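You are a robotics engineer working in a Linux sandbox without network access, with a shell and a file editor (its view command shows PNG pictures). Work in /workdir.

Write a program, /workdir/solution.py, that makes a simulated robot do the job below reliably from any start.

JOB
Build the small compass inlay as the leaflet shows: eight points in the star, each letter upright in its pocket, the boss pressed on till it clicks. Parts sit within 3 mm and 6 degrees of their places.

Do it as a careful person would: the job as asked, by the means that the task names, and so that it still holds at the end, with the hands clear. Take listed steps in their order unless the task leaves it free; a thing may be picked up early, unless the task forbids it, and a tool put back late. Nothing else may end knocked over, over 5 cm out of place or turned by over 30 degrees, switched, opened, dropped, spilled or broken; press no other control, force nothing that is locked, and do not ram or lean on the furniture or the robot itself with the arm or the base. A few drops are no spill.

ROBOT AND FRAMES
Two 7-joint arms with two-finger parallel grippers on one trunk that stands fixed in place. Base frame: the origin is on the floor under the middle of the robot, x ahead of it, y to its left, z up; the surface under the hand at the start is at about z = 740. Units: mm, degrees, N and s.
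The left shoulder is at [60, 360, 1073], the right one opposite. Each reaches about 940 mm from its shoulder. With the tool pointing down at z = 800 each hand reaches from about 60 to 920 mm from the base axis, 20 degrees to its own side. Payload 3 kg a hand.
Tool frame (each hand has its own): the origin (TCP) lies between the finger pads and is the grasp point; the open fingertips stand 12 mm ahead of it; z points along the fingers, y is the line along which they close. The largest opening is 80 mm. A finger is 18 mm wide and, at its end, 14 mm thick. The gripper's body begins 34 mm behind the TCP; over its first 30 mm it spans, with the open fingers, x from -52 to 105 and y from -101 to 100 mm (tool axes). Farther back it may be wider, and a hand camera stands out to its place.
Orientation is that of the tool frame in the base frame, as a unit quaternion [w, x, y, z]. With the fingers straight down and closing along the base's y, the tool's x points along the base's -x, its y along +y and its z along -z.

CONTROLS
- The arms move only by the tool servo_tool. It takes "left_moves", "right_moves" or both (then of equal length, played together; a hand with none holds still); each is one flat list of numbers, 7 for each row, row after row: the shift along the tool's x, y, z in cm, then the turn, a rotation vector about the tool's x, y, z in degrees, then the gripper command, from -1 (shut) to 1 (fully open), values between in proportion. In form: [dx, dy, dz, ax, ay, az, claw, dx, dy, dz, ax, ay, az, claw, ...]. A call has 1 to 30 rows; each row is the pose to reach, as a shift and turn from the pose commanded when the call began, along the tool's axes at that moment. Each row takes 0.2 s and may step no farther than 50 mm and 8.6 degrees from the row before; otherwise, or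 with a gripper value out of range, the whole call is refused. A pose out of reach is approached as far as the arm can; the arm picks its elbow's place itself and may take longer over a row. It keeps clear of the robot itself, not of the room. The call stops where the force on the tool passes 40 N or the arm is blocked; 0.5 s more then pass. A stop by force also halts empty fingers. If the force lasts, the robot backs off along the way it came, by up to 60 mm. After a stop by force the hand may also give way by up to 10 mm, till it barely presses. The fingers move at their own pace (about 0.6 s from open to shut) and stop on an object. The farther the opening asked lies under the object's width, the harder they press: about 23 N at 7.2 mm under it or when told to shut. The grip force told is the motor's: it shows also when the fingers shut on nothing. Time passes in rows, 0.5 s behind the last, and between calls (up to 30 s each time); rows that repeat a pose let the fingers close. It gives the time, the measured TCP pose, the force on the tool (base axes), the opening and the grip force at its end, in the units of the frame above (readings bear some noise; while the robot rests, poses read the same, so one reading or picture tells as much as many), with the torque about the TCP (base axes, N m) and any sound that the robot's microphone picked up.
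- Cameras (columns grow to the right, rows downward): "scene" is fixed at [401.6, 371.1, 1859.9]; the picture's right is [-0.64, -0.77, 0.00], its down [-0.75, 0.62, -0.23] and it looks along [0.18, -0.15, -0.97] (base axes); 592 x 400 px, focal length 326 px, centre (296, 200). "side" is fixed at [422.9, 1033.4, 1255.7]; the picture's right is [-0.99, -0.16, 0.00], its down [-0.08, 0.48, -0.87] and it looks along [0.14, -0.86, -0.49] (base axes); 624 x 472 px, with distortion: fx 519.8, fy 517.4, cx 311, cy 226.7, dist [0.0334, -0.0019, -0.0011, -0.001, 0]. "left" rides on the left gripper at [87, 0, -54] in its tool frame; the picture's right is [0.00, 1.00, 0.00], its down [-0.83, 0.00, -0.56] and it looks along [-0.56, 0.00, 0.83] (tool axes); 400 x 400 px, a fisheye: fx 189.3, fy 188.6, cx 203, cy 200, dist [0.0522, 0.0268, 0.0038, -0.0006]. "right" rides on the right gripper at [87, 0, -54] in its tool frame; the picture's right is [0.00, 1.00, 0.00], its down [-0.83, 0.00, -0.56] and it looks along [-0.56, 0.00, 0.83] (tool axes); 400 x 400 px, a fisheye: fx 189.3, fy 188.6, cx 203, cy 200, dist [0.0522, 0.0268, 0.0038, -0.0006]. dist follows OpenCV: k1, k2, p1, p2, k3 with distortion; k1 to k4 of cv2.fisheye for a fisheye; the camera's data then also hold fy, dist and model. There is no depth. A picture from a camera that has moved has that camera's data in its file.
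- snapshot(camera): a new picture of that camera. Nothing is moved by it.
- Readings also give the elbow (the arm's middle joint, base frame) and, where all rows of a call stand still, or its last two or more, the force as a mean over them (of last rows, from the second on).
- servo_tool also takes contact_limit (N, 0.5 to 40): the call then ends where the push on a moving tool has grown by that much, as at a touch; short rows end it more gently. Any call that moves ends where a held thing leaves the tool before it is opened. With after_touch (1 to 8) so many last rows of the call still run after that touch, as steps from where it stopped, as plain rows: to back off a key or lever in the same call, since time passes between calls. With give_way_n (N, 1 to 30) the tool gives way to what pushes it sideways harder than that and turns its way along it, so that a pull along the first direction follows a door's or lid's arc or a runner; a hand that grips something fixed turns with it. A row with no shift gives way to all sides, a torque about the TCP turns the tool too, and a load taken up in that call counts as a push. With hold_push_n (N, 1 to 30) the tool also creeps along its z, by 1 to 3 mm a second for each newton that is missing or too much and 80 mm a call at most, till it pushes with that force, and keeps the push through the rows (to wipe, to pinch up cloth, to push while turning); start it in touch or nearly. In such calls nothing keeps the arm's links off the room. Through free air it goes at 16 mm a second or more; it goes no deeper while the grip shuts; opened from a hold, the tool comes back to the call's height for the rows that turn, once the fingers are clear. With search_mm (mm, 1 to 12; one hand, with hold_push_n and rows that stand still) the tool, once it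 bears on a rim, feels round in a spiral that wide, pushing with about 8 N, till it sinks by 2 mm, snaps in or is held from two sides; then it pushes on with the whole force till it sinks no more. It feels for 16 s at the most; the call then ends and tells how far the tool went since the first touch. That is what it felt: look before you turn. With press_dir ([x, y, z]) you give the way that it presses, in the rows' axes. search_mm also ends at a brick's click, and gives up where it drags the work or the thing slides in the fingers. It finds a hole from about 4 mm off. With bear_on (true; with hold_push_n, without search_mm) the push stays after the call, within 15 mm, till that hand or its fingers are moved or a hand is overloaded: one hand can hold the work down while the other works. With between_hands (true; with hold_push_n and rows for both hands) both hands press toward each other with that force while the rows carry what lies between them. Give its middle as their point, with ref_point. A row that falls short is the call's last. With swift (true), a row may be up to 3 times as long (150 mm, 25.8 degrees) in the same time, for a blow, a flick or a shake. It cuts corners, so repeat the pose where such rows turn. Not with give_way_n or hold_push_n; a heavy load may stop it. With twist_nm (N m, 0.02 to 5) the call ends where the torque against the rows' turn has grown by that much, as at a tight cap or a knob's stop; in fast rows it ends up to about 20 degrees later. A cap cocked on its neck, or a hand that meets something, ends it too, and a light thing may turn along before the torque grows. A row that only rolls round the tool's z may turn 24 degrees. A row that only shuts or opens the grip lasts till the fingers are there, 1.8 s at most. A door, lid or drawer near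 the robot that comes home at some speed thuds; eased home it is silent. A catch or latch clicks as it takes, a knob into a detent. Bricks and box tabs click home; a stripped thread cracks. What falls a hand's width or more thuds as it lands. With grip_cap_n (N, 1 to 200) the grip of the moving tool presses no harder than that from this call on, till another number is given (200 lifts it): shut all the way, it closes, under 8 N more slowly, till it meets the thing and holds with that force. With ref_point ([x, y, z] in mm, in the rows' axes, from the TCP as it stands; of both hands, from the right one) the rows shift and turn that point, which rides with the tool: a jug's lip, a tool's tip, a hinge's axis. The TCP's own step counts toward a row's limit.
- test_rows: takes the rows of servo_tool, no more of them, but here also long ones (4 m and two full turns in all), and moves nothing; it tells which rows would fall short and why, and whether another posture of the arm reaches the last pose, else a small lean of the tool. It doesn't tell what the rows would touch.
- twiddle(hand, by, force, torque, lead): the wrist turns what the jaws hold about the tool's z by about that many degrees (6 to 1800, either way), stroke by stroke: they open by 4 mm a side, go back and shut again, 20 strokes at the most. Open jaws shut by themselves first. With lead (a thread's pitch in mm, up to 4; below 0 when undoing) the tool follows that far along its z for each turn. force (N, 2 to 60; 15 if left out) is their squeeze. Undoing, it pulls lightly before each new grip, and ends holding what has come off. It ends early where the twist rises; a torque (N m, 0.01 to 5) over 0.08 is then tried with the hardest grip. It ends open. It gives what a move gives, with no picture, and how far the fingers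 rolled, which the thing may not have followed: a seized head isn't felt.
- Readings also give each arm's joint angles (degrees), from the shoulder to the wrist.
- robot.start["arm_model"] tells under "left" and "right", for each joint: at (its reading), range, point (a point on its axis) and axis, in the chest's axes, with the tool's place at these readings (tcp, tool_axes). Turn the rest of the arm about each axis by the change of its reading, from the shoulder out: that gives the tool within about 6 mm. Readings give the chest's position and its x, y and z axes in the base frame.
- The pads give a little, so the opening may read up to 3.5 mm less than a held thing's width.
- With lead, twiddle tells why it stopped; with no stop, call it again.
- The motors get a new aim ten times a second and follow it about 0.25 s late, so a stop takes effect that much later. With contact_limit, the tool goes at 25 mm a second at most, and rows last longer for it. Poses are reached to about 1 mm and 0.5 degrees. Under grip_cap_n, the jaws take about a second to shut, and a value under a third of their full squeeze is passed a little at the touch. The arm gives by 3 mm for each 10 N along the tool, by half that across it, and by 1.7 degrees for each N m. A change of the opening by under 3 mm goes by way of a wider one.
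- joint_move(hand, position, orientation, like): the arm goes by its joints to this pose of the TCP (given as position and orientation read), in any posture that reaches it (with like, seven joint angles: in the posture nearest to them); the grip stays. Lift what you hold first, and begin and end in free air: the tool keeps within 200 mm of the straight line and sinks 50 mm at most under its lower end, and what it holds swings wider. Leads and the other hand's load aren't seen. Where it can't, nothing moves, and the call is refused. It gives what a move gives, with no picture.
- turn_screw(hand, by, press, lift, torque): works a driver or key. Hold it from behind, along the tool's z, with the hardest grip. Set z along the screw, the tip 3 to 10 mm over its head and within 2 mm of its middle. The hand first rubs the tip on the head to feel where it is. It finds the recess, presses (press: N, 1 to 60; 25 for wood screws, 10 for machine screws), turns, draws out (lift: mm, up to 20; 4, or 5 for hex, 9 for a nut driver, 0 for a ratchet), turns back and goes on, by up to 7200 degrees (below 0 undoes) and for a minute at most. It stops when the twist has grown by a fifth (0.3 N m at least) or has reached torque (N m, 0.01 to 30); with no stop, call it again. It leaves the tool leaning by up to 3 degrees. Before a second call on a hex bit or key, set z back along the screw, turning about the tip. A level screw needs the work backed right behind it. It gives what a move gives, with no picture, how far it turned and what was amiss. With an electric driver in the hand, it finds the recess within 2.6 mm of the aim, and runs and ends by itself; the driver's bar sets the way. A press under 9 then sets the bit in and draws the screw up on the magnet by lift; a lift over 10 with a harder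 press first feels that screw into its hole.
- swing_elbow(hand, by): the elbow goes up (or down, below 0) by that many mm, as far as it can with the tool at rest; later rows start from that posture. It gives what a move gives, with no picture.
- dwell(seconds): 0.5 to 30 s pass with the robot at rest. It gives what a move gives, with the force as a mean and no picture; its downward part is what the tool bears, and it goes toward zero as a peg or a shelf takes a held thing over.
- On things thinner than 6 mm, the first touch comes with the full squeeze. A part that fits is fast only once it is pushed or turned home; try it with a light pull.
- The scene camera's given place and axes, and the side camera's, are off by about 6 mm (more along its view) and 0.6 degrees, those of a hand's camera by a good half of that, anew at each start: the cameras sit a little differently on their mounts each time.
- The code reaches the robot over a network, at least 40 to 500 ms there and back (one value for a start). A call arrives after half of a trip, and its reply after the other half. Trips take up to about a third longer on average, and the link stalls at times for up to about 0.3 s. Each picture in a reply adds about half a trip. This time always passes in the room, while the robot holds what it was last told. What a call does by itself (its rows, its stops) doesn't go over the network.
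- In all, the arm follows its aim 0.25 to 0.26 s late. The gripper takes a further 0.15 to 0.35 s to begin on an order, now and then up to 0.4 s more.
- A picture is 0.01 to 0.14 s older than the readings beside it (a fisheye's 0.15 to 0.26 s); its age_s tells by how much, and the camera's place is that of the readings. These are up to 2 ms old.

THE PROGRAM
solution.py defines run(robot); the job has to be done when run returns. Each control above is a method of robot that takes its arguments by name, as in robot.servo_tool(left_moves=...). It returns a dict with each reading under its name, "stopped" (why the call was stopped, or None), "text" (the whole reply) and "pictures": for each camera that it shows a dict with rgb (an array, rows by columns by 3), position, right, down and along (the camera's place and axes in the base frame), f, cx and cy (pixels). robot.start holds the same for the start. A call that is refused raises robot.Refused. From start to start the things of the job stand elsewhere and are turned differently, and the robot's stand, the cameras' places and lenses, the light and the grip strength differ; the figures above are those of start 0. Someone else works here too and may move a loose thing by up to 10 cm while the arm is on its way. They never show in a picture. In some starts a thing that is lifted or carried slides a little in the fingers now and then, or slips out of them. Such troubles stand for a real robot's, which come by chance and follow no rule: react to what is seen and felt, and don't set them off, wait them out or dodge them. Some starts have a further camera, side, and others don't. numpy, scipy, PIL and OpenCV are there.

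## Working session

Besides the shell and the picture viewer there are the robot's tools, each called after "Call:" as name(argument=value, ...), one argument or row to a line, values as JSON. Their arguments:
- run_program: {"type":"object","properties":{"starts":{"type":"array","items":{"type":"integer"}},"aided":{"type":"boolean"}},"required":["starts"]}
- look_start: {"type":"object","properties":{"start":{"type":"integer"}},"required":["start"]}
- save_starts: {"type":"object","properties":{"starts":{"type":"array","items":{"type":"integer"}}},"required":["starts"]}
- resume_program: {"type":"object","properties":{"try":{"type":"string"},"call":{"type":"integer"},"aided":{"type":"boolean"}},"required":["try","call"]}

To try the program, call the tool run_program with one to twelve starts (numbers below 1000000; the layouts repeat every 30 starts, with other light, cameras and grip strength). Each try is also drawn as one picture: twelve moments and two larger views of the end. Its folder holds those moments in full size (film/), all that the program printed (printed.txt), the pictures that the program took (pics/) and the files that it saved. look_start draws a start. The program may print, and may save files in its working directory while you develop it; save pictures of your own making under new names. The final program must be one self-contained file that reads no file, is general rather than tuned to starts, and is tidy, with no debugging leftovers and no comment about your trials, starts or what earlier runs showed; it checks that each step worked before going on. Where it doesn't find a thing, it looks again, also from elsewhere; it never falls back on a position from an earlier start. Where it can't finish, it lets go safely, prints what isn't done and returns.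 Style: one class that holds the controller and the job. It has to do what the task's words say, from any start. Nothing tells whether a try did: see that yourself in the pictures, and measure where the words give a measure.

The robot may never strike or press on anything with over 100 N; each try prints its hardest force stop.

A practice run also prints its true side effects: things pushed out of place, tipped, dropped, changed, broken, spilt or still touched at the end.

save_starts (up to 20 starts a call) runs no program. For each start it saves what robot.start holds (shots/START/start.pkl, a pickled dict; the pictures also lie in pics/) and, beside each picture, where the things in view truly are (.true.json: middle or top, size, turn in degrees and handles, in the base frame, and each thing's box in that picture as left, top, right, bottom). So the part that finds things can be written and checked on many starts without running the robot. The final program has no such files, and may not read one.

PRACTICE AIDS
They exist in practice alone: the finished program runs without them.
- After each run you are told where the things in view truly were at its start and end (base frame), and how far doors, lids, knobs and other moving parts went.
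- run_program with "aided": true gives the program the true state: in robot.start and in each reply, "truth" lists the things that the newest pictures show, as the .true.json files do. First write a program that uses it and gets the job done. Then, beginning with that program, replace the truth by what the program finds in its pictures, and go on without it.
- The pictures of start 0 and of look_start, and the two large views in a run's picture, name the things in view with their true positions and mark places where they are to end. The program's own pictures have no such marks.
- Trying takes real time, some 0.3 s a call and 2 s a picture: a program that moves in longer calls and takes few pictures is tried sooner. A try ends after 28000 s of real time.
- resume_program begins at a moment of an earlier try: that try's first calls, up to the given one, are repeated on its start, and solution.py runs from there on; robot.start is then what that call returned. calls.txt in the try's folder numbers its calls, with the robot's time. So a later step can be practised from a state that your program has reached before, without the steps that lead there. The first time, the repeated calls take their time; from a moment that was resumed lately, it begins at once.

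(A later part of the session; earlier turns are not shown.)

```bash
cd /workdir && ls && wc -l src/*.py && cat build.py && cat src/00_head.py src/10_models.py src/20_class.py
```

```text
R.pkl
an.py
ba1.py
base.py
build.py
cal.pkl
dev.py
devlog.py
ex1.py
ex2.py
ex3.py
ex4.py
ex5.py
ex6.py
ex7.py
ex8.py
exbase.py
mont.py
nn.sh
o1.txt
o2.txt
ov.py
pics
rp.py
runs
sheet.py
shots
solution.py
src
src_old
start0
t1.py
t10.py
t11.py
t12.py
t13.py
t14.py
t15.py
t16.py
t17.py
t18.py
t19.py
t2.py
t20.py
t21.py
t22.py
t23.py
t24.py
t25.py
t26.py
t27.py
t28.py
t29.py
t3.py
t30.py
t31.py
t32.py
t33.py
t34.py
t35.py
t36.py
t37.py
t4.py
t5.py
t6.py
t7.py
t8.py
t9.py
truth.py
v
vis.py
   87 src/00_head.py
  227 src/10_models.py
   23 src/20_class.py
  191 src/30_vision.py
  175 src/35_find.py
  157 src/40_motion.py
  103 src/45_plan.py
   85 src/50_survey.py
  281 src/60_job.py
   69 src/motion_dev.py
 1398 total
import sys
from dev import source
open('/workdir/solution.py','w').write(source()+''.join(open(f).read() for f in sys.argv[1:]))
"""Builds the compass inlay: cream points, orange points, letters, then the boss."""
import collections
import contextlib
import functools
import itertools
from types import SimpleNamespace

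import cv2
import numpy as np
from scipy.ndimage import gaussian_filter1d
from scipy.optimize import least_squares
from scipy.spatial.transform import Rotation

HANDS = ("left", "right")
SIDE = {"left": 1.0, "right": -1.0}
OTHER = {"left": "right", "right": "left"}
UP = np.array([0.0, 0.0, 1.0])
DOWN = np.diag([-1.0, 1.0, -1.0])


def turn(axis, degrees):
    return Rotation.from_euler(axis, degrees, degrees=True).as_matrix()


def rotation(vector):
    return Rotation.from_rotvec(vector, degrees=True).as_matrix()


def rotvec(matrix):
    return Rotation.from_matrix(matrix[:3, :3]).as_rotvec(degrees=True)


def wrap(degrees, period=360.0):
    return (degrees + period / 2) % period - period / 2


def frame(position, axes=np.eye(3)):
    pose = np.eye(4)
    pose[:3, :3], pose[:3, 3] = axes, position
    return pose


def level(position, yaw):
    return frame(position, turn("z", yaw))


def tool(position, yaw=0.0, lean=0.0):
    """Tool pose, fingers down; at yaw 0 the camera is on the robot's side, and a lean raises it."""
    return frame(position, turn("z", yaw) @ turn("y", lean) @ DOWN)


def shifted(pose, by):
    return frame(pose[:3, 3] + by, pose[:3, :3])


def at_height(pose, z):
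    return shifted(pose, (z - pose[2, 3]) * UP)


def carry(pose, points):
    return points @ pose[:3, :3].T + pose[:3, 3]


def yaw_of(pose):
    return np.degrees(np.arctan2(-pose[0, 1], pose[1, 1]))


def levelled(pose):
    return level(pose[:3, 3], yaw_of(pose))


def tilt_of(pose):
    return np.degrees(np.arccos(np.clip(abs(pose[2, 2]), 0, 1)))


def heading(degrees):
    return np.array([np.cos(np.radians(degrees)), np.sin(np.radians(degrees)), 0.0])


def apart(first, second):
    """The level distance between two poses."""
    return norm(first[:2, 3] - second[:2, 3])


inv = np.linalg.inv
norm = np.linalg.norm


Place = collections.namedtuple("Place", "name kind pose")
Grip = collections.namedtuple("Grip", "hand yaw lean depth")

# Arm and hand (mm, degrees).
UPPER_ARM, FOREARM, FOREARM_BEND, WRIST_OFFSET, HAND_LENGTH = 326.6, 392.8, 12.1, 88.0, 207.0
LONGEST_SPAN, WIDEST_ROLL = 716.0, 152.0
REST_JOINTS = [0, -35, 0, 159, 0, 56, 0]
CAMERA_PLACE = np.array([86.6, 0.0, -53.8])
FINGERTIP, NOMINAL_TABLE = 12.3, 740.0
GAMMA, PLAN_STEP, SOFTNESS = 1.75, 2.0, 1.2

# The kit. A part's frame lies in its top face, y towards a point's tip or a letter's head.
# The panel's frame lies in its top face, y towards north.
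PANEL_HEIGHT, RECESS, PEG_TOP = 25.0, 10.0, 19.0
STAR_TIP, STAR_NOTCH, POINT_RADIUS, POCKET_RADIUS = 103.45, 56.05, 51.8, 130.0
LEAFLET_WIDTH, LEAFLET_HEIGHT, LEAFLET_SLOPE = 420.0, 265.0, 54.0
POINTS, LETTERS = ("cream", "orange"), ("N", "E", "S", "W")
KINDS = POINTS + LETTERS + ("boss",)
PERIOD = dict.fromkeys(KINDS, 360) | {"N": 180, "S": 180, "boss": 1}
THICKNESS, DOME, BOSS_BORE = dict.fromkeys(KINDS, 20.0) | {"boss": 14.0}, 6.0, 8.0
SQUARE = np.array([[1.0, 1.0], [-1.0, 1.0], [-1.0, -1.0], [1.0, -1.0]])
KITE = np.array([[0.0, 49.8], [-20.7, 0.0], [-5.0, -37.9], [5.0, -37.9], [20.7, 0.0]])


def circle(radius, count, phase=0.0):
    angles = np.radians(phase + 360.0 * np.arange(count) / count)
    return np.column_stack([np.cos(angles), np.sin(angles)]) * np.reshape(radius, (-1, 1))


OUTLINE = {"panel": circle(173.2, 8, 22.5), "peg": circle(7.5, 8)} | dict.fromkeys(POINTS, KITE) | dict.fromkeys(LETTERS, 15.85 * SQUARE) | {"boss": circle(18.8, 32)}
TILE_BEVEL, STROKE_WIDTH, STROKE_HEIGHT = 1.5, 3.6, 0.7
STROKES = {
    "N": [[(-6.5, -9), (-6.5, 9), (6.5, -9), (6.5, 9)]],
    "E": [[(6.5, 9), (-6.5, 9), (-6.5, -9), (6.5, -9)], [(-6.5, 0), (4, 0)]],
    "S": [[(6.5, 6.3), (3.8, 9), (-3.8, 9), (-6.5, 6.3), (-6.5, 2.7), (-3.8, 0), (3.8, 0), (6.5, -2.7), (6.5, -6.3),
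           (3.8, -9), (-3.8, -9), (-6.5, -6.3)]],
    "W": [[(-8.3, 9), (-4.3, -9), (0, 4.5), (4.3, -9), (8.3, 9)]],
}
# Colours relative to the table: the ground, and the letter or a point's right half.
COLOURS = {
    "cream": ((1.87, 1.67, 1.39), (0.53, 0.4, 0.31)),
    "orange": ((1.65, 0.97, 0.41), (0.94, 0.4, 0.28)),
    "N": ((1.07, 0.42, 0.3), (2.05, 1.85, 1.62)),
    "E": ((1.02, 0.92, 0.79), (2.05, 1.85, 1.62)),
    "S": ((0.4, 0.34, 0.28), (2.05, 1.85, 1.62)),
    "W": ((1.88, 1.7, 1.42), (0.55, 0.42, 0.31)),
    "boss": ((1.11, 0.74, 0.17), (1.11, 0.74, 0.17)),
}


def lift(points, z):
    return np.column_stack([points, np.full(len(points), z)])


def corners(kind):
    return np.vstack([lift(OUTLINE[kind], 0.0), lift(OUTLINE[kind], -THICKNESS[kind]), DOME * UP * (kind == "boss")])


def upper_face(kind, pose):
    """A level frame in whichever of a part's two flat faces is uppermost."""
    return levelled(pose if pose[2, 2] > 0 else pose @ frame(-THICKNESS[kind] * UP, turn("y", 180)))


def resting_poses(kind):
    """The ways in which a part can lie with its middle above the origin: face up, face down and on each side."""
    outline = OUTLINE[kind][:2] if kind == "boss" else OUTLINE[kind]
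    for axes in [np.eye(3), turn("y", 180)] + [turn("x", 90) @ turn("z", -np.degrees(np.arctan2(y, x)))
                                               for x, y in np.roll(outline, -1, axis=0) - outline]:
        points = corners(kind) @ axes.T
        yield frame(-np.r_[points[:, :2].mean(axis=0), points[:, 2].min()], axes)


def box(xs, ys, zs):
    return np.array(list(itertools.product(xs, ys, zs)), float)


PANEL_SOLIDS = (np.vstack([lift(OUTLINE["panel"], z) for z in (0, -PANEL_HEIGHT)]), box((-17, 17), (160, 189), (-PANEL_HEIGHT, -10)))


def grid(half, step):
    """Points of a square grid, as picture rows (y downwards) and columns."""
    ticks = np.arange(-round(half / step), round(half / step) + 1) * step
    return np.stack(np.meshgrid(ticks, -ticks), axis=-1)


def outside(polygon, points):
    """How far points lie outside a convex, counter-clockwise polygon (negative inside)."""
    sides = np.roll(polygon, -1, axis=0) - polygon
    normals = np.column_stack([sides[:, 1], -sides[:, 0]]) / norm(sides, axis=1)[:, None]
    return (points[..., :2] @ normals.T - np.sum(polygon * normals, axis=1)).max(axis=-1)


def bars(kind):
    """The rectangles that make up a letter."""
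    for line in STROKES.get(kind, []):
        for start, end in zip(np.array(line, float), np.array(line[1:], float)):
            along = (end - start) / norm(end - start)
            half = np.array([norm(end - start) + STROKE_WIDTH, STROKE_WIDTH]) / 2
            yield (start + end) / 2 + (SQUARE * half) @ np.array([along, [-along[1], along[0]]])


def marked(kind, points):
    """Whether points of a top face bear the second colour."""
    if kind not in STROKES:
        return points[..., 0] > 0
    return np.min([outside(bar, points) for bar in bars(kind)], axis=0) < 0


EDGE = np.dtype([(name, float, 3) for name in ("point", "along", "colour", "face", "other")] + [("sort", int)])
MARK, RIM, CONTOUR = range(3)


def line_edges(start, end, spacing, colour=(0, 0, 0), face=UP, other=UP, sort=MARK, margin=1.5):
    """Samples of a straight edge between two faces; colour is the step from its left to its right."""
    length = norm(end - start)
    count = max(1, round(length / spacing))
    margin = min(margin, length / 4)
    edges = np.zeros(count, EDGE)
    edges["along"] = (end - start) / length
    edges["point"] = start + edges["along"] * (margin + (np.arange(count)[:, None] + 0.5) / count * (length - 2 * margin))
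    edges["colour"] = np.divide(colour, max(norm(colour), 1e-9))
    edges["face"], edges["other"], edges["sort"] = face, other, sort
    return edges


def loop_edges(polygon, z, spacing, colour, margin=1.5, face=UP):
    points = lift(polygon, z)
    sides = zip(points, np.roll(points, -1, 0))
    return np.concatenate([line_edges(start, end, spacing, colour, face, margin=margin) for start, end in sides])


def prism_edges(outline, height, spacing):
    top, depth = lift(outline, 0.0), height * UP
    normals = np.cross(np.roll(top, -1, 0) - top, UP)
    normals /= norm(normals, axis=1)[:, None]
    edges = []
    for a, b, normal, before in zip(top, np.roll(top, -1, 0), normals, np.roll(normals, 1, 0)):
        edges += [line_edges(a, b, spacing, other=normal, sort=RIM),
                  line_edges(a - depth, b - depth, spacing, face=-UP, other=normal, sort=RIM),
                  line_edges(a, a - depth, spacing, face=before, other=normal, sort=CONTOUR)]
    return np.concatenate(edges)


def part_edges(kind):
    edges = [prism_edges(OUTLINE[kind], THICKNESS[kind] - TILE_BEVEL * (kind in LETTERS), 2)]
    ground, second = np.array(COLOURS[kind])
    if kind in POINTS:
        seam = np.array([[0.0, -37, 0], [0.0, 42, 0]])
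        edges += [line_edges(*seam, 1.5, second - ground), line_edges(*seam - THICKNESS[kind] * UP, 1.5, ground - second, -UP)]
    if kind == "boss":
        edges.append(loop_edges(circle(BOSS_BORE, 32), -THICKNESS[kind], 2, -ground, face=-UP))
    for bar in bars(kind):
        sides = loop_edges(bar, STROKE_HEIGHT, 1.5, ground - second, margin=0.5)
        right = np.cross(sides["along"], UP)
        edges.append(sides[~marked(kind, sides["point"] + 0.3 * right) & ~marked(kind, sides["point"] + 1.5 * right)])
    return np.concatenate(edges)


def panel_edges():
    star = circle(np.tile([STAR_TIP, STAR_NOTCH], 8), 16)
    pockets = [loop_edges(middle + 16.5 * SQUARE, 0, 4, (1, 0.3, 0), 3) for middle in circle(POCKET_RADIUS, 4)]
    return np.concatenate(pockets + [prism_edges(OUTLINE["panel"], PANEL_HEIGHT, 6),
                                     loop_edges(star, 0, 6, (1, 0.7, 0.3), 5),
                                     loop_edges(circle(106.95, 120), 0.2, 9, (0.6, 0.7, 0.8)),
                                     loop_edges(circle(110.45, 120), 0.2, 9, (-0.3, -0.8, -0.8)),
                                     loop_edges(circle(152.75, 120), 0.2, 9, (-1, -0.3, 0))])


EDGES = {kind: part_edges(kind) for kind in KINDS} | {"panel": panel_edges()}
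TOP_EDGES = {kind: EDGES[kind][EDGES[kind]["point"][:, 2] >= 0] for kind in KINDS}


@functools.cache
def template(kind, yaw):
    """A part's top face as it looks from above, softly focused, and the mask of its inside."""
    fine = 3
    points = lift(grid(PLAN_STEP * (round(OUTLINE[kind].max() / PLAN_STEP) + 4), PLAN_STEP / fine).reshape(-1, 2), 0)
    points = (points @ turn("z", yaw)).reshape(2 * [round(len(points) ** 0.5)] + [3])
    colours = np.array(COLOURS[kind], np.float32)[marked(kind, points).astype(int)]
    colours = cv2.GaussianBlur(colours ** GAMMA, None, SOFTNESS * fine) ** (1 / GAMMA)
    inside = outside(OUTLINE[kind], points) < -1.5
    return colours[::fine, ::fine], inside[::fine, ::fine].astype(np.float32)


# How far a fit may stray from its guess: mm along, and degrees about, the thing's x, y and z.
FREE = (20, 20, 20, 20, 20, 20)
FLAT = (20, 20, 0.05, 0.02, 0.02, 20)
LEVEL = (20, 20, 20, 0.05, 0.05, 20)
HELD = (20, 0.3, 20, 0.05, 20, 0.3)
COARSE, FINE = (12, 9, 6, 4, 3, 2, 1.5), (4, 3, 2, 1.5)

# The steps of the leaflet; each place is a part's pose in the panel's frame.
ARMS = ("north", "north-east", "east", "south-east", "south", "south-west", "west", "north-west")
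STEPS = [[Place(f"{ARMS[arm]} point", kind, level(RECESS * UP, -45 * arm) @ level([0, POINT_RADIUS, 0], 0))
          for arm in range(first, 8, 2)] for first, kind in enumerate(POINTS)]
STEPS += [[Place(f"letter {kind}", kind, level(POCKET_RADIUS * heading(90 - 90 * quarter) + RECESS * UP, 0))
           for quarter, kind in enumerate(LETTERS)],
          [Place("boss", "boss", level((RECESS + THICKNESS["boss"]) * UP, 0))]]
PLACES = [place for step in STEPS for place in step]

# Grips: the tool's yaws in a part's frame, the opening that reads when it is held, and the leans to choose from.
GRIP_YAWS = dict.fromkeys(POINTS, (67.5, 112.5, 247.5, 292.5)) | dict.fromkeys(LETTERS, (0, 90, 180, 270)) | {"boss": range(0, 360, 20)}
GRIP_WIDTH = dict.fromkeys(POINTS, 37.8) | dict.fromkeys(LETTERS, 31.0) | {"boss": 37.1}
LEANS, GRIP_DEPTH, FINGER_ROOM, TIP_GAP = (0, -10, 10, 20, 28, 34, 40), 12.0, 7.0, 2.5
HAND_SHELL = np.vstack([box((-42, 32), np.linspace(-101, 101, 11), (-34,)), box((-45, 45), (-101, 101), (-100,)),
                        box((70, 105), (-18, 18), (-36,))])
# How a part enters its place: how far outwards of it, how far above it it can first touch, and how far it may drop.
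ENTRY = {"cream": (-3.0, 10.0, 0.5), "orange": (2.0, 20.0, 6.5), "boss": (0.0, 9.0, -2.0)} | dict.fromkeys(LETTERS, (0.0, 10.0, 6.5))
TOLERANCE, SNUG = 3.0, 2.3

# Views of the panel for calibration (x, y, height, yaw, lean), and rounds of views of the table (height, yaw, xs, ys).
CALIBRATION = ((0, 70, 110, 50, 0), (-50, 0, 130, -90, 0), (-40, 50, 140, -170, 20))
SURVEYS = ((220, 0, (470, 630, 790), (350,)), (170, -60, (440, 620, 800), (150, 330, 510)))


def grip_pose(yaw, lean, depth):
    """Tool pose in a part's frame, with the fingers' lowest corner this deep under its top."""
    pose = tool([0, 0, 0], yaw, lean)
    pad = carry(pose, (FINGERTIP - 4) * UP)
    return shifted(pose, -np.r_[pad[:2], fingertips(pose, 0)[:, 2].min() + depth])


def fingertips(pose, opening):
    across = opening / 2 + np.array([0, 7, 14])
    return carry(pose, box((-9, 0, 9), np.r_[-across, across], (FINGERTIP,)))


class CompassInlay:
    def __init__(self, robot):
        self.robot = robot
        self.reading = robot.start
        self.shoulder, self.nominal_mount, self.camera_offset = {}, {}, {}
        for hand in HANDS:
            picture, pose = robot.start["pictures"][hand], self.pose(hand)
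            axes = Rotation.from_matrix(np.column_stack([picture["right"], picture["down"], picture["along"]]))
            self.shoulder[hand] = np.add(robot.start["chest position"], robot.start["arm_model"][hand]["point"][0])
            self.nominal_mount[hand] = frame(CAMERA_PLACE, pose[:3, :3].T @ axes.as_matrix())
            self.camera_offset[hand] = picture["position"] - carry(pose, CAMERA_PLACE)
        self.mount = dict(self.nominal_mount)
        self.aim = {hand: self.pose(hand) for hand in HANDS}
        self.opening = dict.fromkeys(HANDS, 80.0)
        self.hand, self.table, self.clicked = HANDS[0], NOMINAL_TABLE, False
        self.panel = self.leaflet = self.held = None
        self.loose, self.seated, self.failures = [], {}, []

    def pose(self, hand):
        w, x, y, z = self.reading[hand + "_orientation"]
        return frame(self.reading[hand + "_position"], Rotation.from_quat([x, y, z, w]).as_matrix())
```

```bash
cd /workdir && cat src/30_vision.py src/35_find.py
```

```text
    # ------------------------------------------------------------------ pictures

    def look(self, camera):
        return self.prepare(camera, self.robot.snapshot(camera=camera)["pictures"][camera])

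    def prepare(self, camera, picture):
        """A picture with its camera's pose and a mask of the pixels that show the room."""
        axes = np.column_stack([picture["right"], picture["down"], picture["along"]])
        view = dict(picture, hand=camera, rgb=picture["rgb"].astype(np.float32),
                    pose=frame(picture["position"], Rotation.from_matrix(axes).as_matrix()))
        rows, columns = np.indices(view["rgb"].shape[:2])
        view["mask"] = np.ones(rows.shape, np.uint8)
        if camera in HANDS:
            view["tool"] = shifted(view["pose"], -self.camera_offset[camera]) @ inv(self.nominal_mount[camera])
            view["pose"] = view["tool"] @ self.mount[camera]
            view["mask"][np.hypot(columns - view["cx"], rows - view["cy"]) > 1.16 * view["f"]] = 0
            body = self.project(view, carry(view["tool"], box([28], np.linspace(-300, 300, 61), [-35])))
            view["mask"][rows > np.interp(columns, *body.T)] = 0
            half = self.reading[camera + "_width"] / 2
            for side in (-1, 1):
                pad = box((-10.5, 10.5), (side * (half - 0.5), side * (half + 15)), (-11, 13))
                root = box((-12, 12), (side * (half + 2), side * (half + 29)), (-36,))
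                self.hide(view, carry(view["tool"], pad))
                self.hide(view, carry(view["tool"], np.vstack([pad[::2], root])))
        view["mask"][[0, -1]] = view["mask"][:, [0, -1]] = 0
        shown = view["rgb"][view["mask"] > 0]
        greyness = shown.min(axis=1) / (shown.max(axis=1) + 5)
        view["rgb"] /= np.median(shown[greyness >= np.percentile(greyness, 85)], axis=0) + 1
        view["light"] = view["rgb"] ** GAMMA
        return view

    @staticmethod
    def project(view, points):
        local = (points - view["pose"][:3, 3]) @ view["pose"][:3, :3]
        flat, depth = local[..., :2], local[..., 2:]
        if view.get("model") == "fisheye":
            radius = norm(flat, axis=-1, keepdims=True) + 1e-9
            angle = np.minimum(np.arctan2(radius, depth), 1.6)
            flat = flat / radius * angle * np.polyval([*view["dist"][::-1], 1], angle ** 2)
        else:
            flat = flat / np.maximum(depth, 1.0)
            if "dist" in view:
                flat = flat * (1 + view["dist"][0] * np.sum(flat ** 2, axis=-1, keepdims=True))
        return flat * (view["f"], view.get("fy", view["f"])) + (view["cx"] - 0.5, view["cy"] - 0.5)

    def hide(self, view, points, margin=1):
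        """Masks the convex thing with these corners."""
        hull = cv2.convexHull(np.round(self.project(view, points)).astype(np.int32))
        cv2.fillConvexPoly(view["mask"], hull, 0)
        cv2.polylines(view["mask"], [hull], True, 0, 2 * margin)

    def without(self, view, solids):
        """A copy of the view in which convex things, given by their corners, are masked."""
        view = dict(view, mask=view["mask"].copy())
        for points in solids:
            self.hide(view, points, 2)
        return view

    @staticmethod
    def sample(image, pixels, method=cv2.INTER_LINEAR):
        return cv2.remap(image, pixels.astype(np.float32), None, method)

    def flatten(self, view, pose, half, step):
        """The picture laid onto the x-y plane of a pose: points, colours and where they are valid."""
        points = grid(half, step) @ pose[:3, :2].T + pose[:3, 3]
        pixels = self.project(view, points)
        return points, self.sample(view["rgb"], pixels), self.sample(view["mask"], pixels, cv2.INTER_NEAREST) > 0

    # ------------------------------------------------------------------ fitting edges

    def visible_edges(self, view, edges, pose):
        sight = carry(inv(pose), view["pose"][:3, 3]) - edges["point"]
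        distance = norm(sight, axis=1)
        face, other = (np.sum(edges[name] * sight, axis=1) / distance for name in ("face", "other"))
        wide = np.minimum(face, other) * 20 * view["f"] / distance > 3
        shown = np.choose(edges["sort"], [face > 0.1, (face * other < 0) | wide, face * other < 0])
        pixels = self.project(view, carry(pose, edges["point"]))
        return edges[shown & (self.sample(view["mask"], pixels[None], cv2.INTER_NEAREST)[0] > 0)]

    def find_edges(self, view, edges, pose, reach):
        """For each edge sample, the nearby step of colour: its pixel, the edge's normal and the step's strength."""
        points = carry(pose, edges["point"])
        pixels = self.project(view, points)
        along = self.project(view, points + 0.1 * edges["along"] @ pose[:3, :3].T) - pixels
        along /= norm(along, axis=1)[:, None] + 1e-12
        normal = np.column_stack([-along[:, 1], along[:, 0]])
        offsets = np.arange(-reach - 2, reach + 2.01, 0.25)
        across = pixels[:, None] + normal[:, None] * offsets[:, None]
        profile = sum(self.sample(view["light"], across + shift * along[:, None], cv2.INTER_CUBIC) for shift in (-1, 0, 1)) / 3
        slope = 4 * gaussian_filter1d(profile, 2.0, axis=1, order=1)
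        step = np.where(edges["colour"].any(axis=1)[:, None], np.einsum("nkc,nc->nk", slope, edges["colour"]), norm(slope, axis=2))
        peaks = (step >= np.roll(step, 1, 1)) & (step > np.roll(step, -1, 1)) & (abs(offsets) <= reach)
        merit = np.where(peaks, np.sqrt(np.maximum(step, 0)) * np.exp(-0.5 * (offsets / reach) ** 2), 0)
        best, row = np.clip(merit.argmax(axis=1), 1, len(offsets) - 2), np.arange(len(edges))
        before, peak, after = (step[row, best + k] for k in (-1, 0, 1))
        offset = offsets[best] + 0.125 * np.clip((before - after) / np.minimum(before - 2 * peak + after, -1e-9), -1, 1)
        return pixels + normal * offset[:, None], normal, np.where(merit[row, best] > 0, peak, 0)

    def fit(self, views, edges, guess, slack, reaches, axes=np.eye(3)):
        """Pose of a model near the guess, and the share of its visible edges that the pictures bear out.

        The axes are the model's own, given in the frame in which the slack counts."""
        pose, support = guess, 0.0
        scaled = np.kron(np.eye(2), axes) / np.reshape(slack, (6, 1))
        stiffness = scaled.T @ scaled
        nudges = [frame(d[:3], rotation(d[3:])) for d in 0.05 * np.eye(6)]
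        for reach in reaches:
            found = []
            for view in views:
                shown = self.visible_edges(view, edges, pose)
                if len(shown) >= 12:
                    found.append((view, shown["point"], *self.find_edges(view, shown, pose, reach)))
            if not found:
                return pose, 0.0
            strength = np.concatenate([entry[4] for entry in found])

            def misses(trial):
                return np.concatenate([np.sum((self.project(view, carry(trial, points)) - pixels) * normal, axis=1)
                                       for view, points, pixels, normal, _ in found])

            miss = misses(pose)
            slopes = np.column_stack([(misses(pose @ nudge) - miss) / 0.05 for nudge in nudges])
            stray = inv(guess) @ pose
            stray, change = np.r_[stray[:3, 3], rotvec(stray)], np.zeros(6)
            for scale in np.linspace(reach / 2, reach / 5, 5):
                weight = np.clip(strength / 0.15, 0, 1) / (1 + ((miss + slopes @ change) / scale) ** 2) ** 2
                change = -np.linalg.solve((slopes.T * weight) @ slopes + stiffness, (slopes.T * weight) @ miss + stiffness @ stray)
            pose = pose @ frame(change[:3], rotation(change[3:]))
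            support = float(np.mean((abs(miss + slopes @ change) < 0.8) * np.clip(strength / 0.05, 0, 1)))
        return pose, support

    # ------------------------------------------------------------------ the panel

    def spot_panel(self, views, z):
        """The panel's rough pose from its orange ring and the four pockets in it; north is left open."""
        step = 3.0
        total = seen = 0
        for view in views:
            points, colours, valid = self.flatten(view, level([680, 50, z], 0), 500, step)
            redness = (colours[..., 0] - colours[..., 1]) / (colours[..., 0] + colours[..., 1] + 0.1)
            total, seen = total + valid * np.clip((redness - 0.24) / 0.05, -1, 1), seen + valid
        orange = (total / np.maximum(seen, 1)).astype(np.float32)
        radius = norm(grid(190, step), axis=-1)
        ring, rest = abs(radius - 131) < 18, (abs(radius - 92) < 12) | (abs(radius - 173) < 15)
        score = cv2.filter2D(orange, -1, ring / ring.sum() - rest / rest.sum(), borderType=cv2.BORDER_CONSTANT) / 2
        middle = points.reshape(-1, 3)[score.argmax()]
        offset = points - middle
        band = (abs(norm(offset, axis=-1) - POCKET_RADIUS) < 13) * (1 - orange) * (seen > 0)
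        yaw = np.degrees(np.angle(np.sum(band * np.exp(4j * np.arctan2(offset[..., 1], offset[..., 0]))))) / 4
        return level(middle, yaw), float(score.max())

    def face_north(self, views, panel):
        """The panel's pose turned so that y points to the red pocket and the brass tab."""
        def evidence(pose):
            floor, tab = (carry(pose, lift(grid(half, 2).reshape(-1, 2) + (0, y), z))
                          for half, y, z in ((9, POCKET_RADIUS, -RECESS), (10, 175, -PANEL_HEIGHT / 2)))
            score = 0.0
            for points, channel in ((floor, 1), (tab, 2)):
                pixels = [self.project(view, points)[None] for view in views]
                colours = np.vstack([self.sample(view["rgb"], p)[self.sample(view["mask"], p, cv2.INTER_NEAREST) > 0]
                                     for view, p in zip(views, pixels)])
                if len(colours):
                    score += np.median((colours[:, 0] - colours[:, channel]) / (colours[:, 0] + colours[:, channel] + 0.1))
            return score

        return max((panel @ level([0, 0, 0], quarter) for quarter in (0, 90, 180, 270)), key=evidence)

    def fit_mount(self, hand, views, panel):
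        """Finds where the camera sits on the hand from several views of the panel; returns the misfit in pixels."""
        found = []
        for view in views:
            pose, support = self.fit([view], EDGES["panel"], panel, FREE, COARSE)
            shown = self.visible_edges(view, EDGES["panel"], pose)
            if support < 0.5:
                return panel, np.inf
            pixels, normal, strength = self.find_edges(view, shown, pose, 1.5)
            clear = strength > 0.08
            found.append((view, shown["point"][clear], pixels[clear], normal[clear]))

        def unpack(x):
            return self.nominal_mount[hand] @ frame(x[:3], rotation(x[3:6])), panel @ level([x[6], x[7], 0], x[8])

        def misses(x):
            mount, pose = unpack(x)
            return np.concatenate([np.sum((self.project(dict(view, pose=view["tool"] @ mount), carry(pose, points)) - pixels)
                                          * normal, axis=1) for view, points, pixels, normal in found])

        best = least_squares(misses, np.zeros(9), loss="soft_l1", f_scale=0.3)
        self.mount[hand], panel = unpack(best.x)
        return panel, float(np.percentile(abs(best.fun), 80))


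    # ------------------------------------------------------------------ the parts

    def plan_view(self, view, pose, half):
        """The flattened picture, as softly focused as the templates are."""
        points, colours, valid = self.flatten(view, pose, half, PLAN_STEP)
        own_blur = min(norm((view["pose"] - pose)[:3, 3]) / view["f"] / PLAN_STEP, 0.9)
        colours = cv2.GaussianBlur(colours ** GAMMA, None, np.sqrt(SOFTNESS ** 2 - own_blur ** 2)) ** (1 / GAMMA)
        return points, colours, valid.astype(np.float32)

    @staticmethod
    def mismatch(colours, valid, kind, yaw):
        """For each spot of a plan view, how unlike it is to a part's top face at this yaw, and how much of that shows."""
        pattern, inside = template(kind, yaw)
        bare = valid * (colours[..., 0] < 1.08 * colours[..., 2]) * (colours[..., 1] > 0.55)
        if kind == "boss":
            colours = colours * (norm(pattern[0, 0]) / (norm(colours, axis=2, keepdims=True) + 0.01)) ** 0.95

        def correlate(image, kernel):
            return np.abs(cv2.matchTemplate(image, kernel, cv2.TM_CCORR)) + 1e-2

        energy = np.sum(pattern ** 2, axis=2) * inside
        common = correlate(colours * valid[..., None], pattern * inside[..., None])
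        power, own = correlate(np.sum(colours ** 2, axis=2) * valid, inside), correlate(valid, energy)
        spread = np.sum(np.var(pattern[inside > 0], axis=0)) * inside.sum() / energy.sum()
        unlike = 1 - common ** 2 / (power * own) + 0.02 * np.log(common / own) ** 2
        return unlike / max(spread, 0.04) + correlate(bare, inside) / inside.sum(), own / energy.sum()

    def unlikeness(self, view, kind, pose):
        """The mismatch between a picture and a part's top face at this pose; None if too little of it shows.

        It counts the more where a letter other than the one meant would match better."""
        _, colours, valid = self.plan_view(view, pose, PLAN_STEP * (len(template(kind, 0)[1]) // 2))
        unlike, shown = (value.item() for value in self.mismatch(colours, valid, kind, 0))
        rivals = itertools.product(LETTERS, range(0, 360, 90)) if kind in LETTERS else ()
        best = min((self.mismatch(colours, valid, *rival)[0].item() for rival in rivals), default=unlike)
        return unlike + 3 * (unlike - best) if shown > 0.5 else None

    def sighting(self, views, kind, guess, slack, reaches=FINE, edges=EDGES):
        """The part that fits best near a guess, with the doubt that it is there."""
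        pose, support = self.fit(views, edges[kind], guess, slack, reaches)
        unlike = min((value for view in views if (value := self.unlikeness(view, kind, pose)) is not None), default=2)
        doubt = unlike + 1 - support + (support < 0.55)
        return SimpleNamespace(kind=kind, pose=pose, support=support, doubt=doubt, views=views)

    def sightings(self, view, kind, z, allowed, slack):
        """Parts of this kind that a picture shows with their top at about this height, on the allowed spots."""
        border = len(template(kind, 0)[1]) // 2
        points, colours, valid = self.plan_view(view, level([*view["tool"][:2, 3], z], 0), 300 + border * PLAN_STEP)
        points, yaws = points[border:-border, border:-border], range(0, PERIOD[kind], 12)
        faults = np.array([unlike + np.maximum(3 * (0.9 - shown), 0)
                           for unlike, shown in (self.mismatch(colours, valid, kind, yaw) for yaw in yaws)])
        best, found = np.where(allowed(points), faults.min(axis=0), 1), []
        while len(found) < 10 and best.min() < 0.9:
            spot = np.unravel_index(best.argmin(), best.shape)
            found.append(self.sighting([view], kind, level(points[spot], yaws[faults.argmin(axis=0)[spot]]), slack))
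            best[norm(points - points[spot], axis=-1) < 16] = 1
        return [part for part in found if part.doubt < 0.7 and allowed(part.pose[:3, 3])]

    def lacking(self, kind):
        """How many parts of this kind are neither in place nor known to lie about."""
        count = sum(place.kind == kind and place.name not in self.seated for place in PLACES)
        return count - sum(part.kind == kind for part in self.loose + [self.held] if part)

    def on_table(self, part):
        return abs(part.pose[2, 3] - THICKNESS[part.kind] - self.table) < 0.5 and tilt_of(part.pose) < 0.5

    def lies_in(self, part, place, within):
        offset = inv(self.panel @ place.pose) @ part.pose
        return (part.kind == place.kind and norm(offset[:2, 3]) < within and abs(offset[2, 3]) < within + 0.5
                and abs(wrap(yaw_of(offset), PERIOD[part.kind])) < 1.6 * within)

    def unclaimed(self, points):
        """Whether a part not yet known could lie at these points."""
        near = [norm(points[..., :2] - shoulder[:2], axis=-1) < 950 for shoulder in self.shoulder.values()]
        clear = [norm(points - part.pose[:3, 3], axis=-1) > 16 + 9 * self.on_table(part) for part in self.loose]
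        return np.all([np.any(near, axis=0), self.leaflet_gap(points) > 15, *clear], axis=0)

    def adopt(self, found):
        for part in sorted(found, key=lambda part: part.doubt):
            if self.lacking(part.kind) > 0 and self.unclaimed(part.pose[:3, 3]):
                self.loose.append(part)

    def take_stock(self, views):
        """Brings the list of parts that lie flat on the table up to date."""
        def gone(part):
            near = [self.unlikeness(view, part.kind, part.pose) for view in views if apart(view["pose"], part.pose) < 200]
            return min((unlike for unlike in near if unlike is not None), default=0) > 0.9

        def allowed(points):
            return self.unclaimed(points) & (outside(OUTLINE["panel"], carry(inv(self.panel), points)) > 10)

        self.loose = [part for part in self.loose if not gone(part)]
        self.adopt([part for view, kind in itertools.product(views, filter(self.lacking, KINDS))
                    for part in self.sightings(view, kind, self.table + THICKNESS[kind], allowed, FLAT)])

    def find_strays(self, views):
        """Adds parts that lie on the panel or aslant, where pictures from different sides agree on them."""
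        found = []
        for view, kind, rise in itertools.product(views, filter(self.lacking, KINDS), (10, 27)):
            for seen in self.sightings(view, kind, self.table + THICKNESS[kind] + rise, self.unclaimed, FREE):
                near = sorted(views, key=lambda other: apart(other["pose"], seen.pose))[:3]
                part = self.sighting(near, kind, seen.pose, FREE, COARSE[2:])
                if (part.doubt < 0.8 and -3 < part.pose[2, 3] - THICKNESS[kind] - self.table < 50 and tilt_of(part.pose) < 45
                        and not any(self.lies_in(part, place, 6 if place.name in self.seated else SNUG) for place in PLACES)):
                    found.append(part)
        self.adopt(found)

    @staticmethod
    def tint(colours, kind):
        """From -1 where colours are as grey as the table to 1 where they are warm enough for this kind of part."""
        red, _, blue = COLOURS[kind][0]
        least = max(0.14, 0.3 * np.log(red / blue))
        return np.clip((np.log((colours[..., 0] + 0.02) / (colours[..., 2] + 0.02)) - least) / 0.05, -1, 1)

    def cover(self, views, kind, pose):
        """How much warm colour, less how much grey, the pictures show within a part's silhouette, in pixels."""
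        total = 0.0
        for view in views:
            hull = cv2.convexHull(self.project(view, carry(pose, corners(kind))).astype(np.float32))[:, 0]
            axes = (np.arange(low, high, 0.5) for low, high in zip(hull.min(axis=0), hull.max(axis=0) + 0.5))
            pixels = np.stack(np.meshgrid(*axes), axis=-1)
            shown = (outside(hull, pixels) < 0) * self.sample(view["mask"], pixels, cv2.INTER_NEAREST)
            total += np.sum(shown * self.tint(self.sample(view["rgb"], pixels), kind)) / 4
        return total

    def likeliest(self, views, kind, guesses, slack):
        """Of several guesses at how a part lies, the fitted one that its edges and silhouette bear out best."""
        def merit(fit):
            pose, support = fit
            count = sum(len(self.visible_edges(view, EDGES[kind], pose)) for view in views)
            return (support - 0.5) * count + self.cover(views, kind, pose) / 5

        pose, support = max((self.fit(views, EDGES[kind], guess, slack, COARSE[1:]) for guess in guesses), key=merit)
        return SimpleNamespace(kind=kind, pose=pose, support=support, doubt=2 - 2 * support, views=views)

    def find_tumbled(self, views, near):
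        """Adds parts that lie on the table near a pose, whichever way up; they show as lumps of warm colour."""
        views = [self.without(view, [carry(self.panel, solid) for solid in PANEL_SOLIDS]
                              + [carry(part.pose, corners(part.kind)) for part in self.loose]) for view in views]
        plans = [self.flatten(view, level([*near[:2, 3], self.table + 12], 0), 250, PLAN_STEP) for view in views]
        points, seen, found = plans[0][0], sum(valid for _, _, valid in plans), []
        for kind in filter(self.lacking, KINDS):
            warm = sum(valid * self.tint(colours, kind) for _, colours, valid in plans) / np.maximum(seen, 1) > 0.6
            warm = cv2.morphologyEx((warm & self.unclaimed(points)).astype(np.uint8), cv2.MORPH_OPEN, np.ones((5, 5)))
            count, labels = cv2.connectedComponents(warm)
            for lump in (points[labels == label] for label in range(1, count)):
                if 300 < len(lump) * PLAN_STEP ** 2 < 4000:
                    guesses = [level([*lump.mean(axis=0)[:2], self.table], yaw) @ rest
                               for yaw in range(0, 360, 15) for rest in resting_poses(kind)]
                    guesses.sort(key=lambda guess: -self.cover(views, kind, guess))
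                    found.append(self.likeliest(views, kind, guesses[:20], FREE))
        self.adopt([part for part in found if part.doubt < 0.8
                    and abs(carry(part.pose, corners(part.kind))[:, 2].min() - self.table) < 6])

    def spot_leaflet(self, views):
        """The pose of the leaflet's lower edge, y pointing behind it: a long white border with bare table before it."""
        step, total, seen = 4.0, 0, 0
        for view in views:
            points, colours, valid = self.flatten(view, level([850, 50, self.table], 0), 600, step)
            red, blue = np.log(colours[..., 0] + 0.01), np.log(colours[..., 2] + 0.01)
            cues = np.dstack([np.clip(blue / 0.3, -2, 2), np.clip(2 - abs(red - blue) / 0.06, -1, 1)])
            total, seen = total + valid[..., None] * cues, seen + valid[..., None]
        cues, best = (total / np.maximum(seen, 1)).astype(np.float32), (-np.inf, None)
        for yaw in range(-140, -38, 2):
            x, y = np.moveaxis(grid(260, step) @ turn("z", yaw)[:2, :2], -1, 0)
            past = abs(x) - LEAFLET_WIDTH / 2
            border, behind, before, beside = (zone / zone.sum() for zone in (
                (past < 0) & (abs(y - 6) < 6), (past < 0) & (abs(y - 20) < 20), (past < 0) & (abs(y + 14) < 10),
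                (abs(past - 25) < 20) & (abs(y - 8) < 8)))
            kernel = np.dstack([border - before, before + 0.5 * beside - behind])
            score = cv2.matchTemplate(cues, kernel.astype(np.float32), cv2.TM_CCORR)
            middle = points[tuple(np.add(np.unravel_index(score.argmax(), score.shape), len(x) // 2))]
            best = max(best, (score.max(), level(middle, yaw)), key=lambda entry: entry[0])
        return best
```

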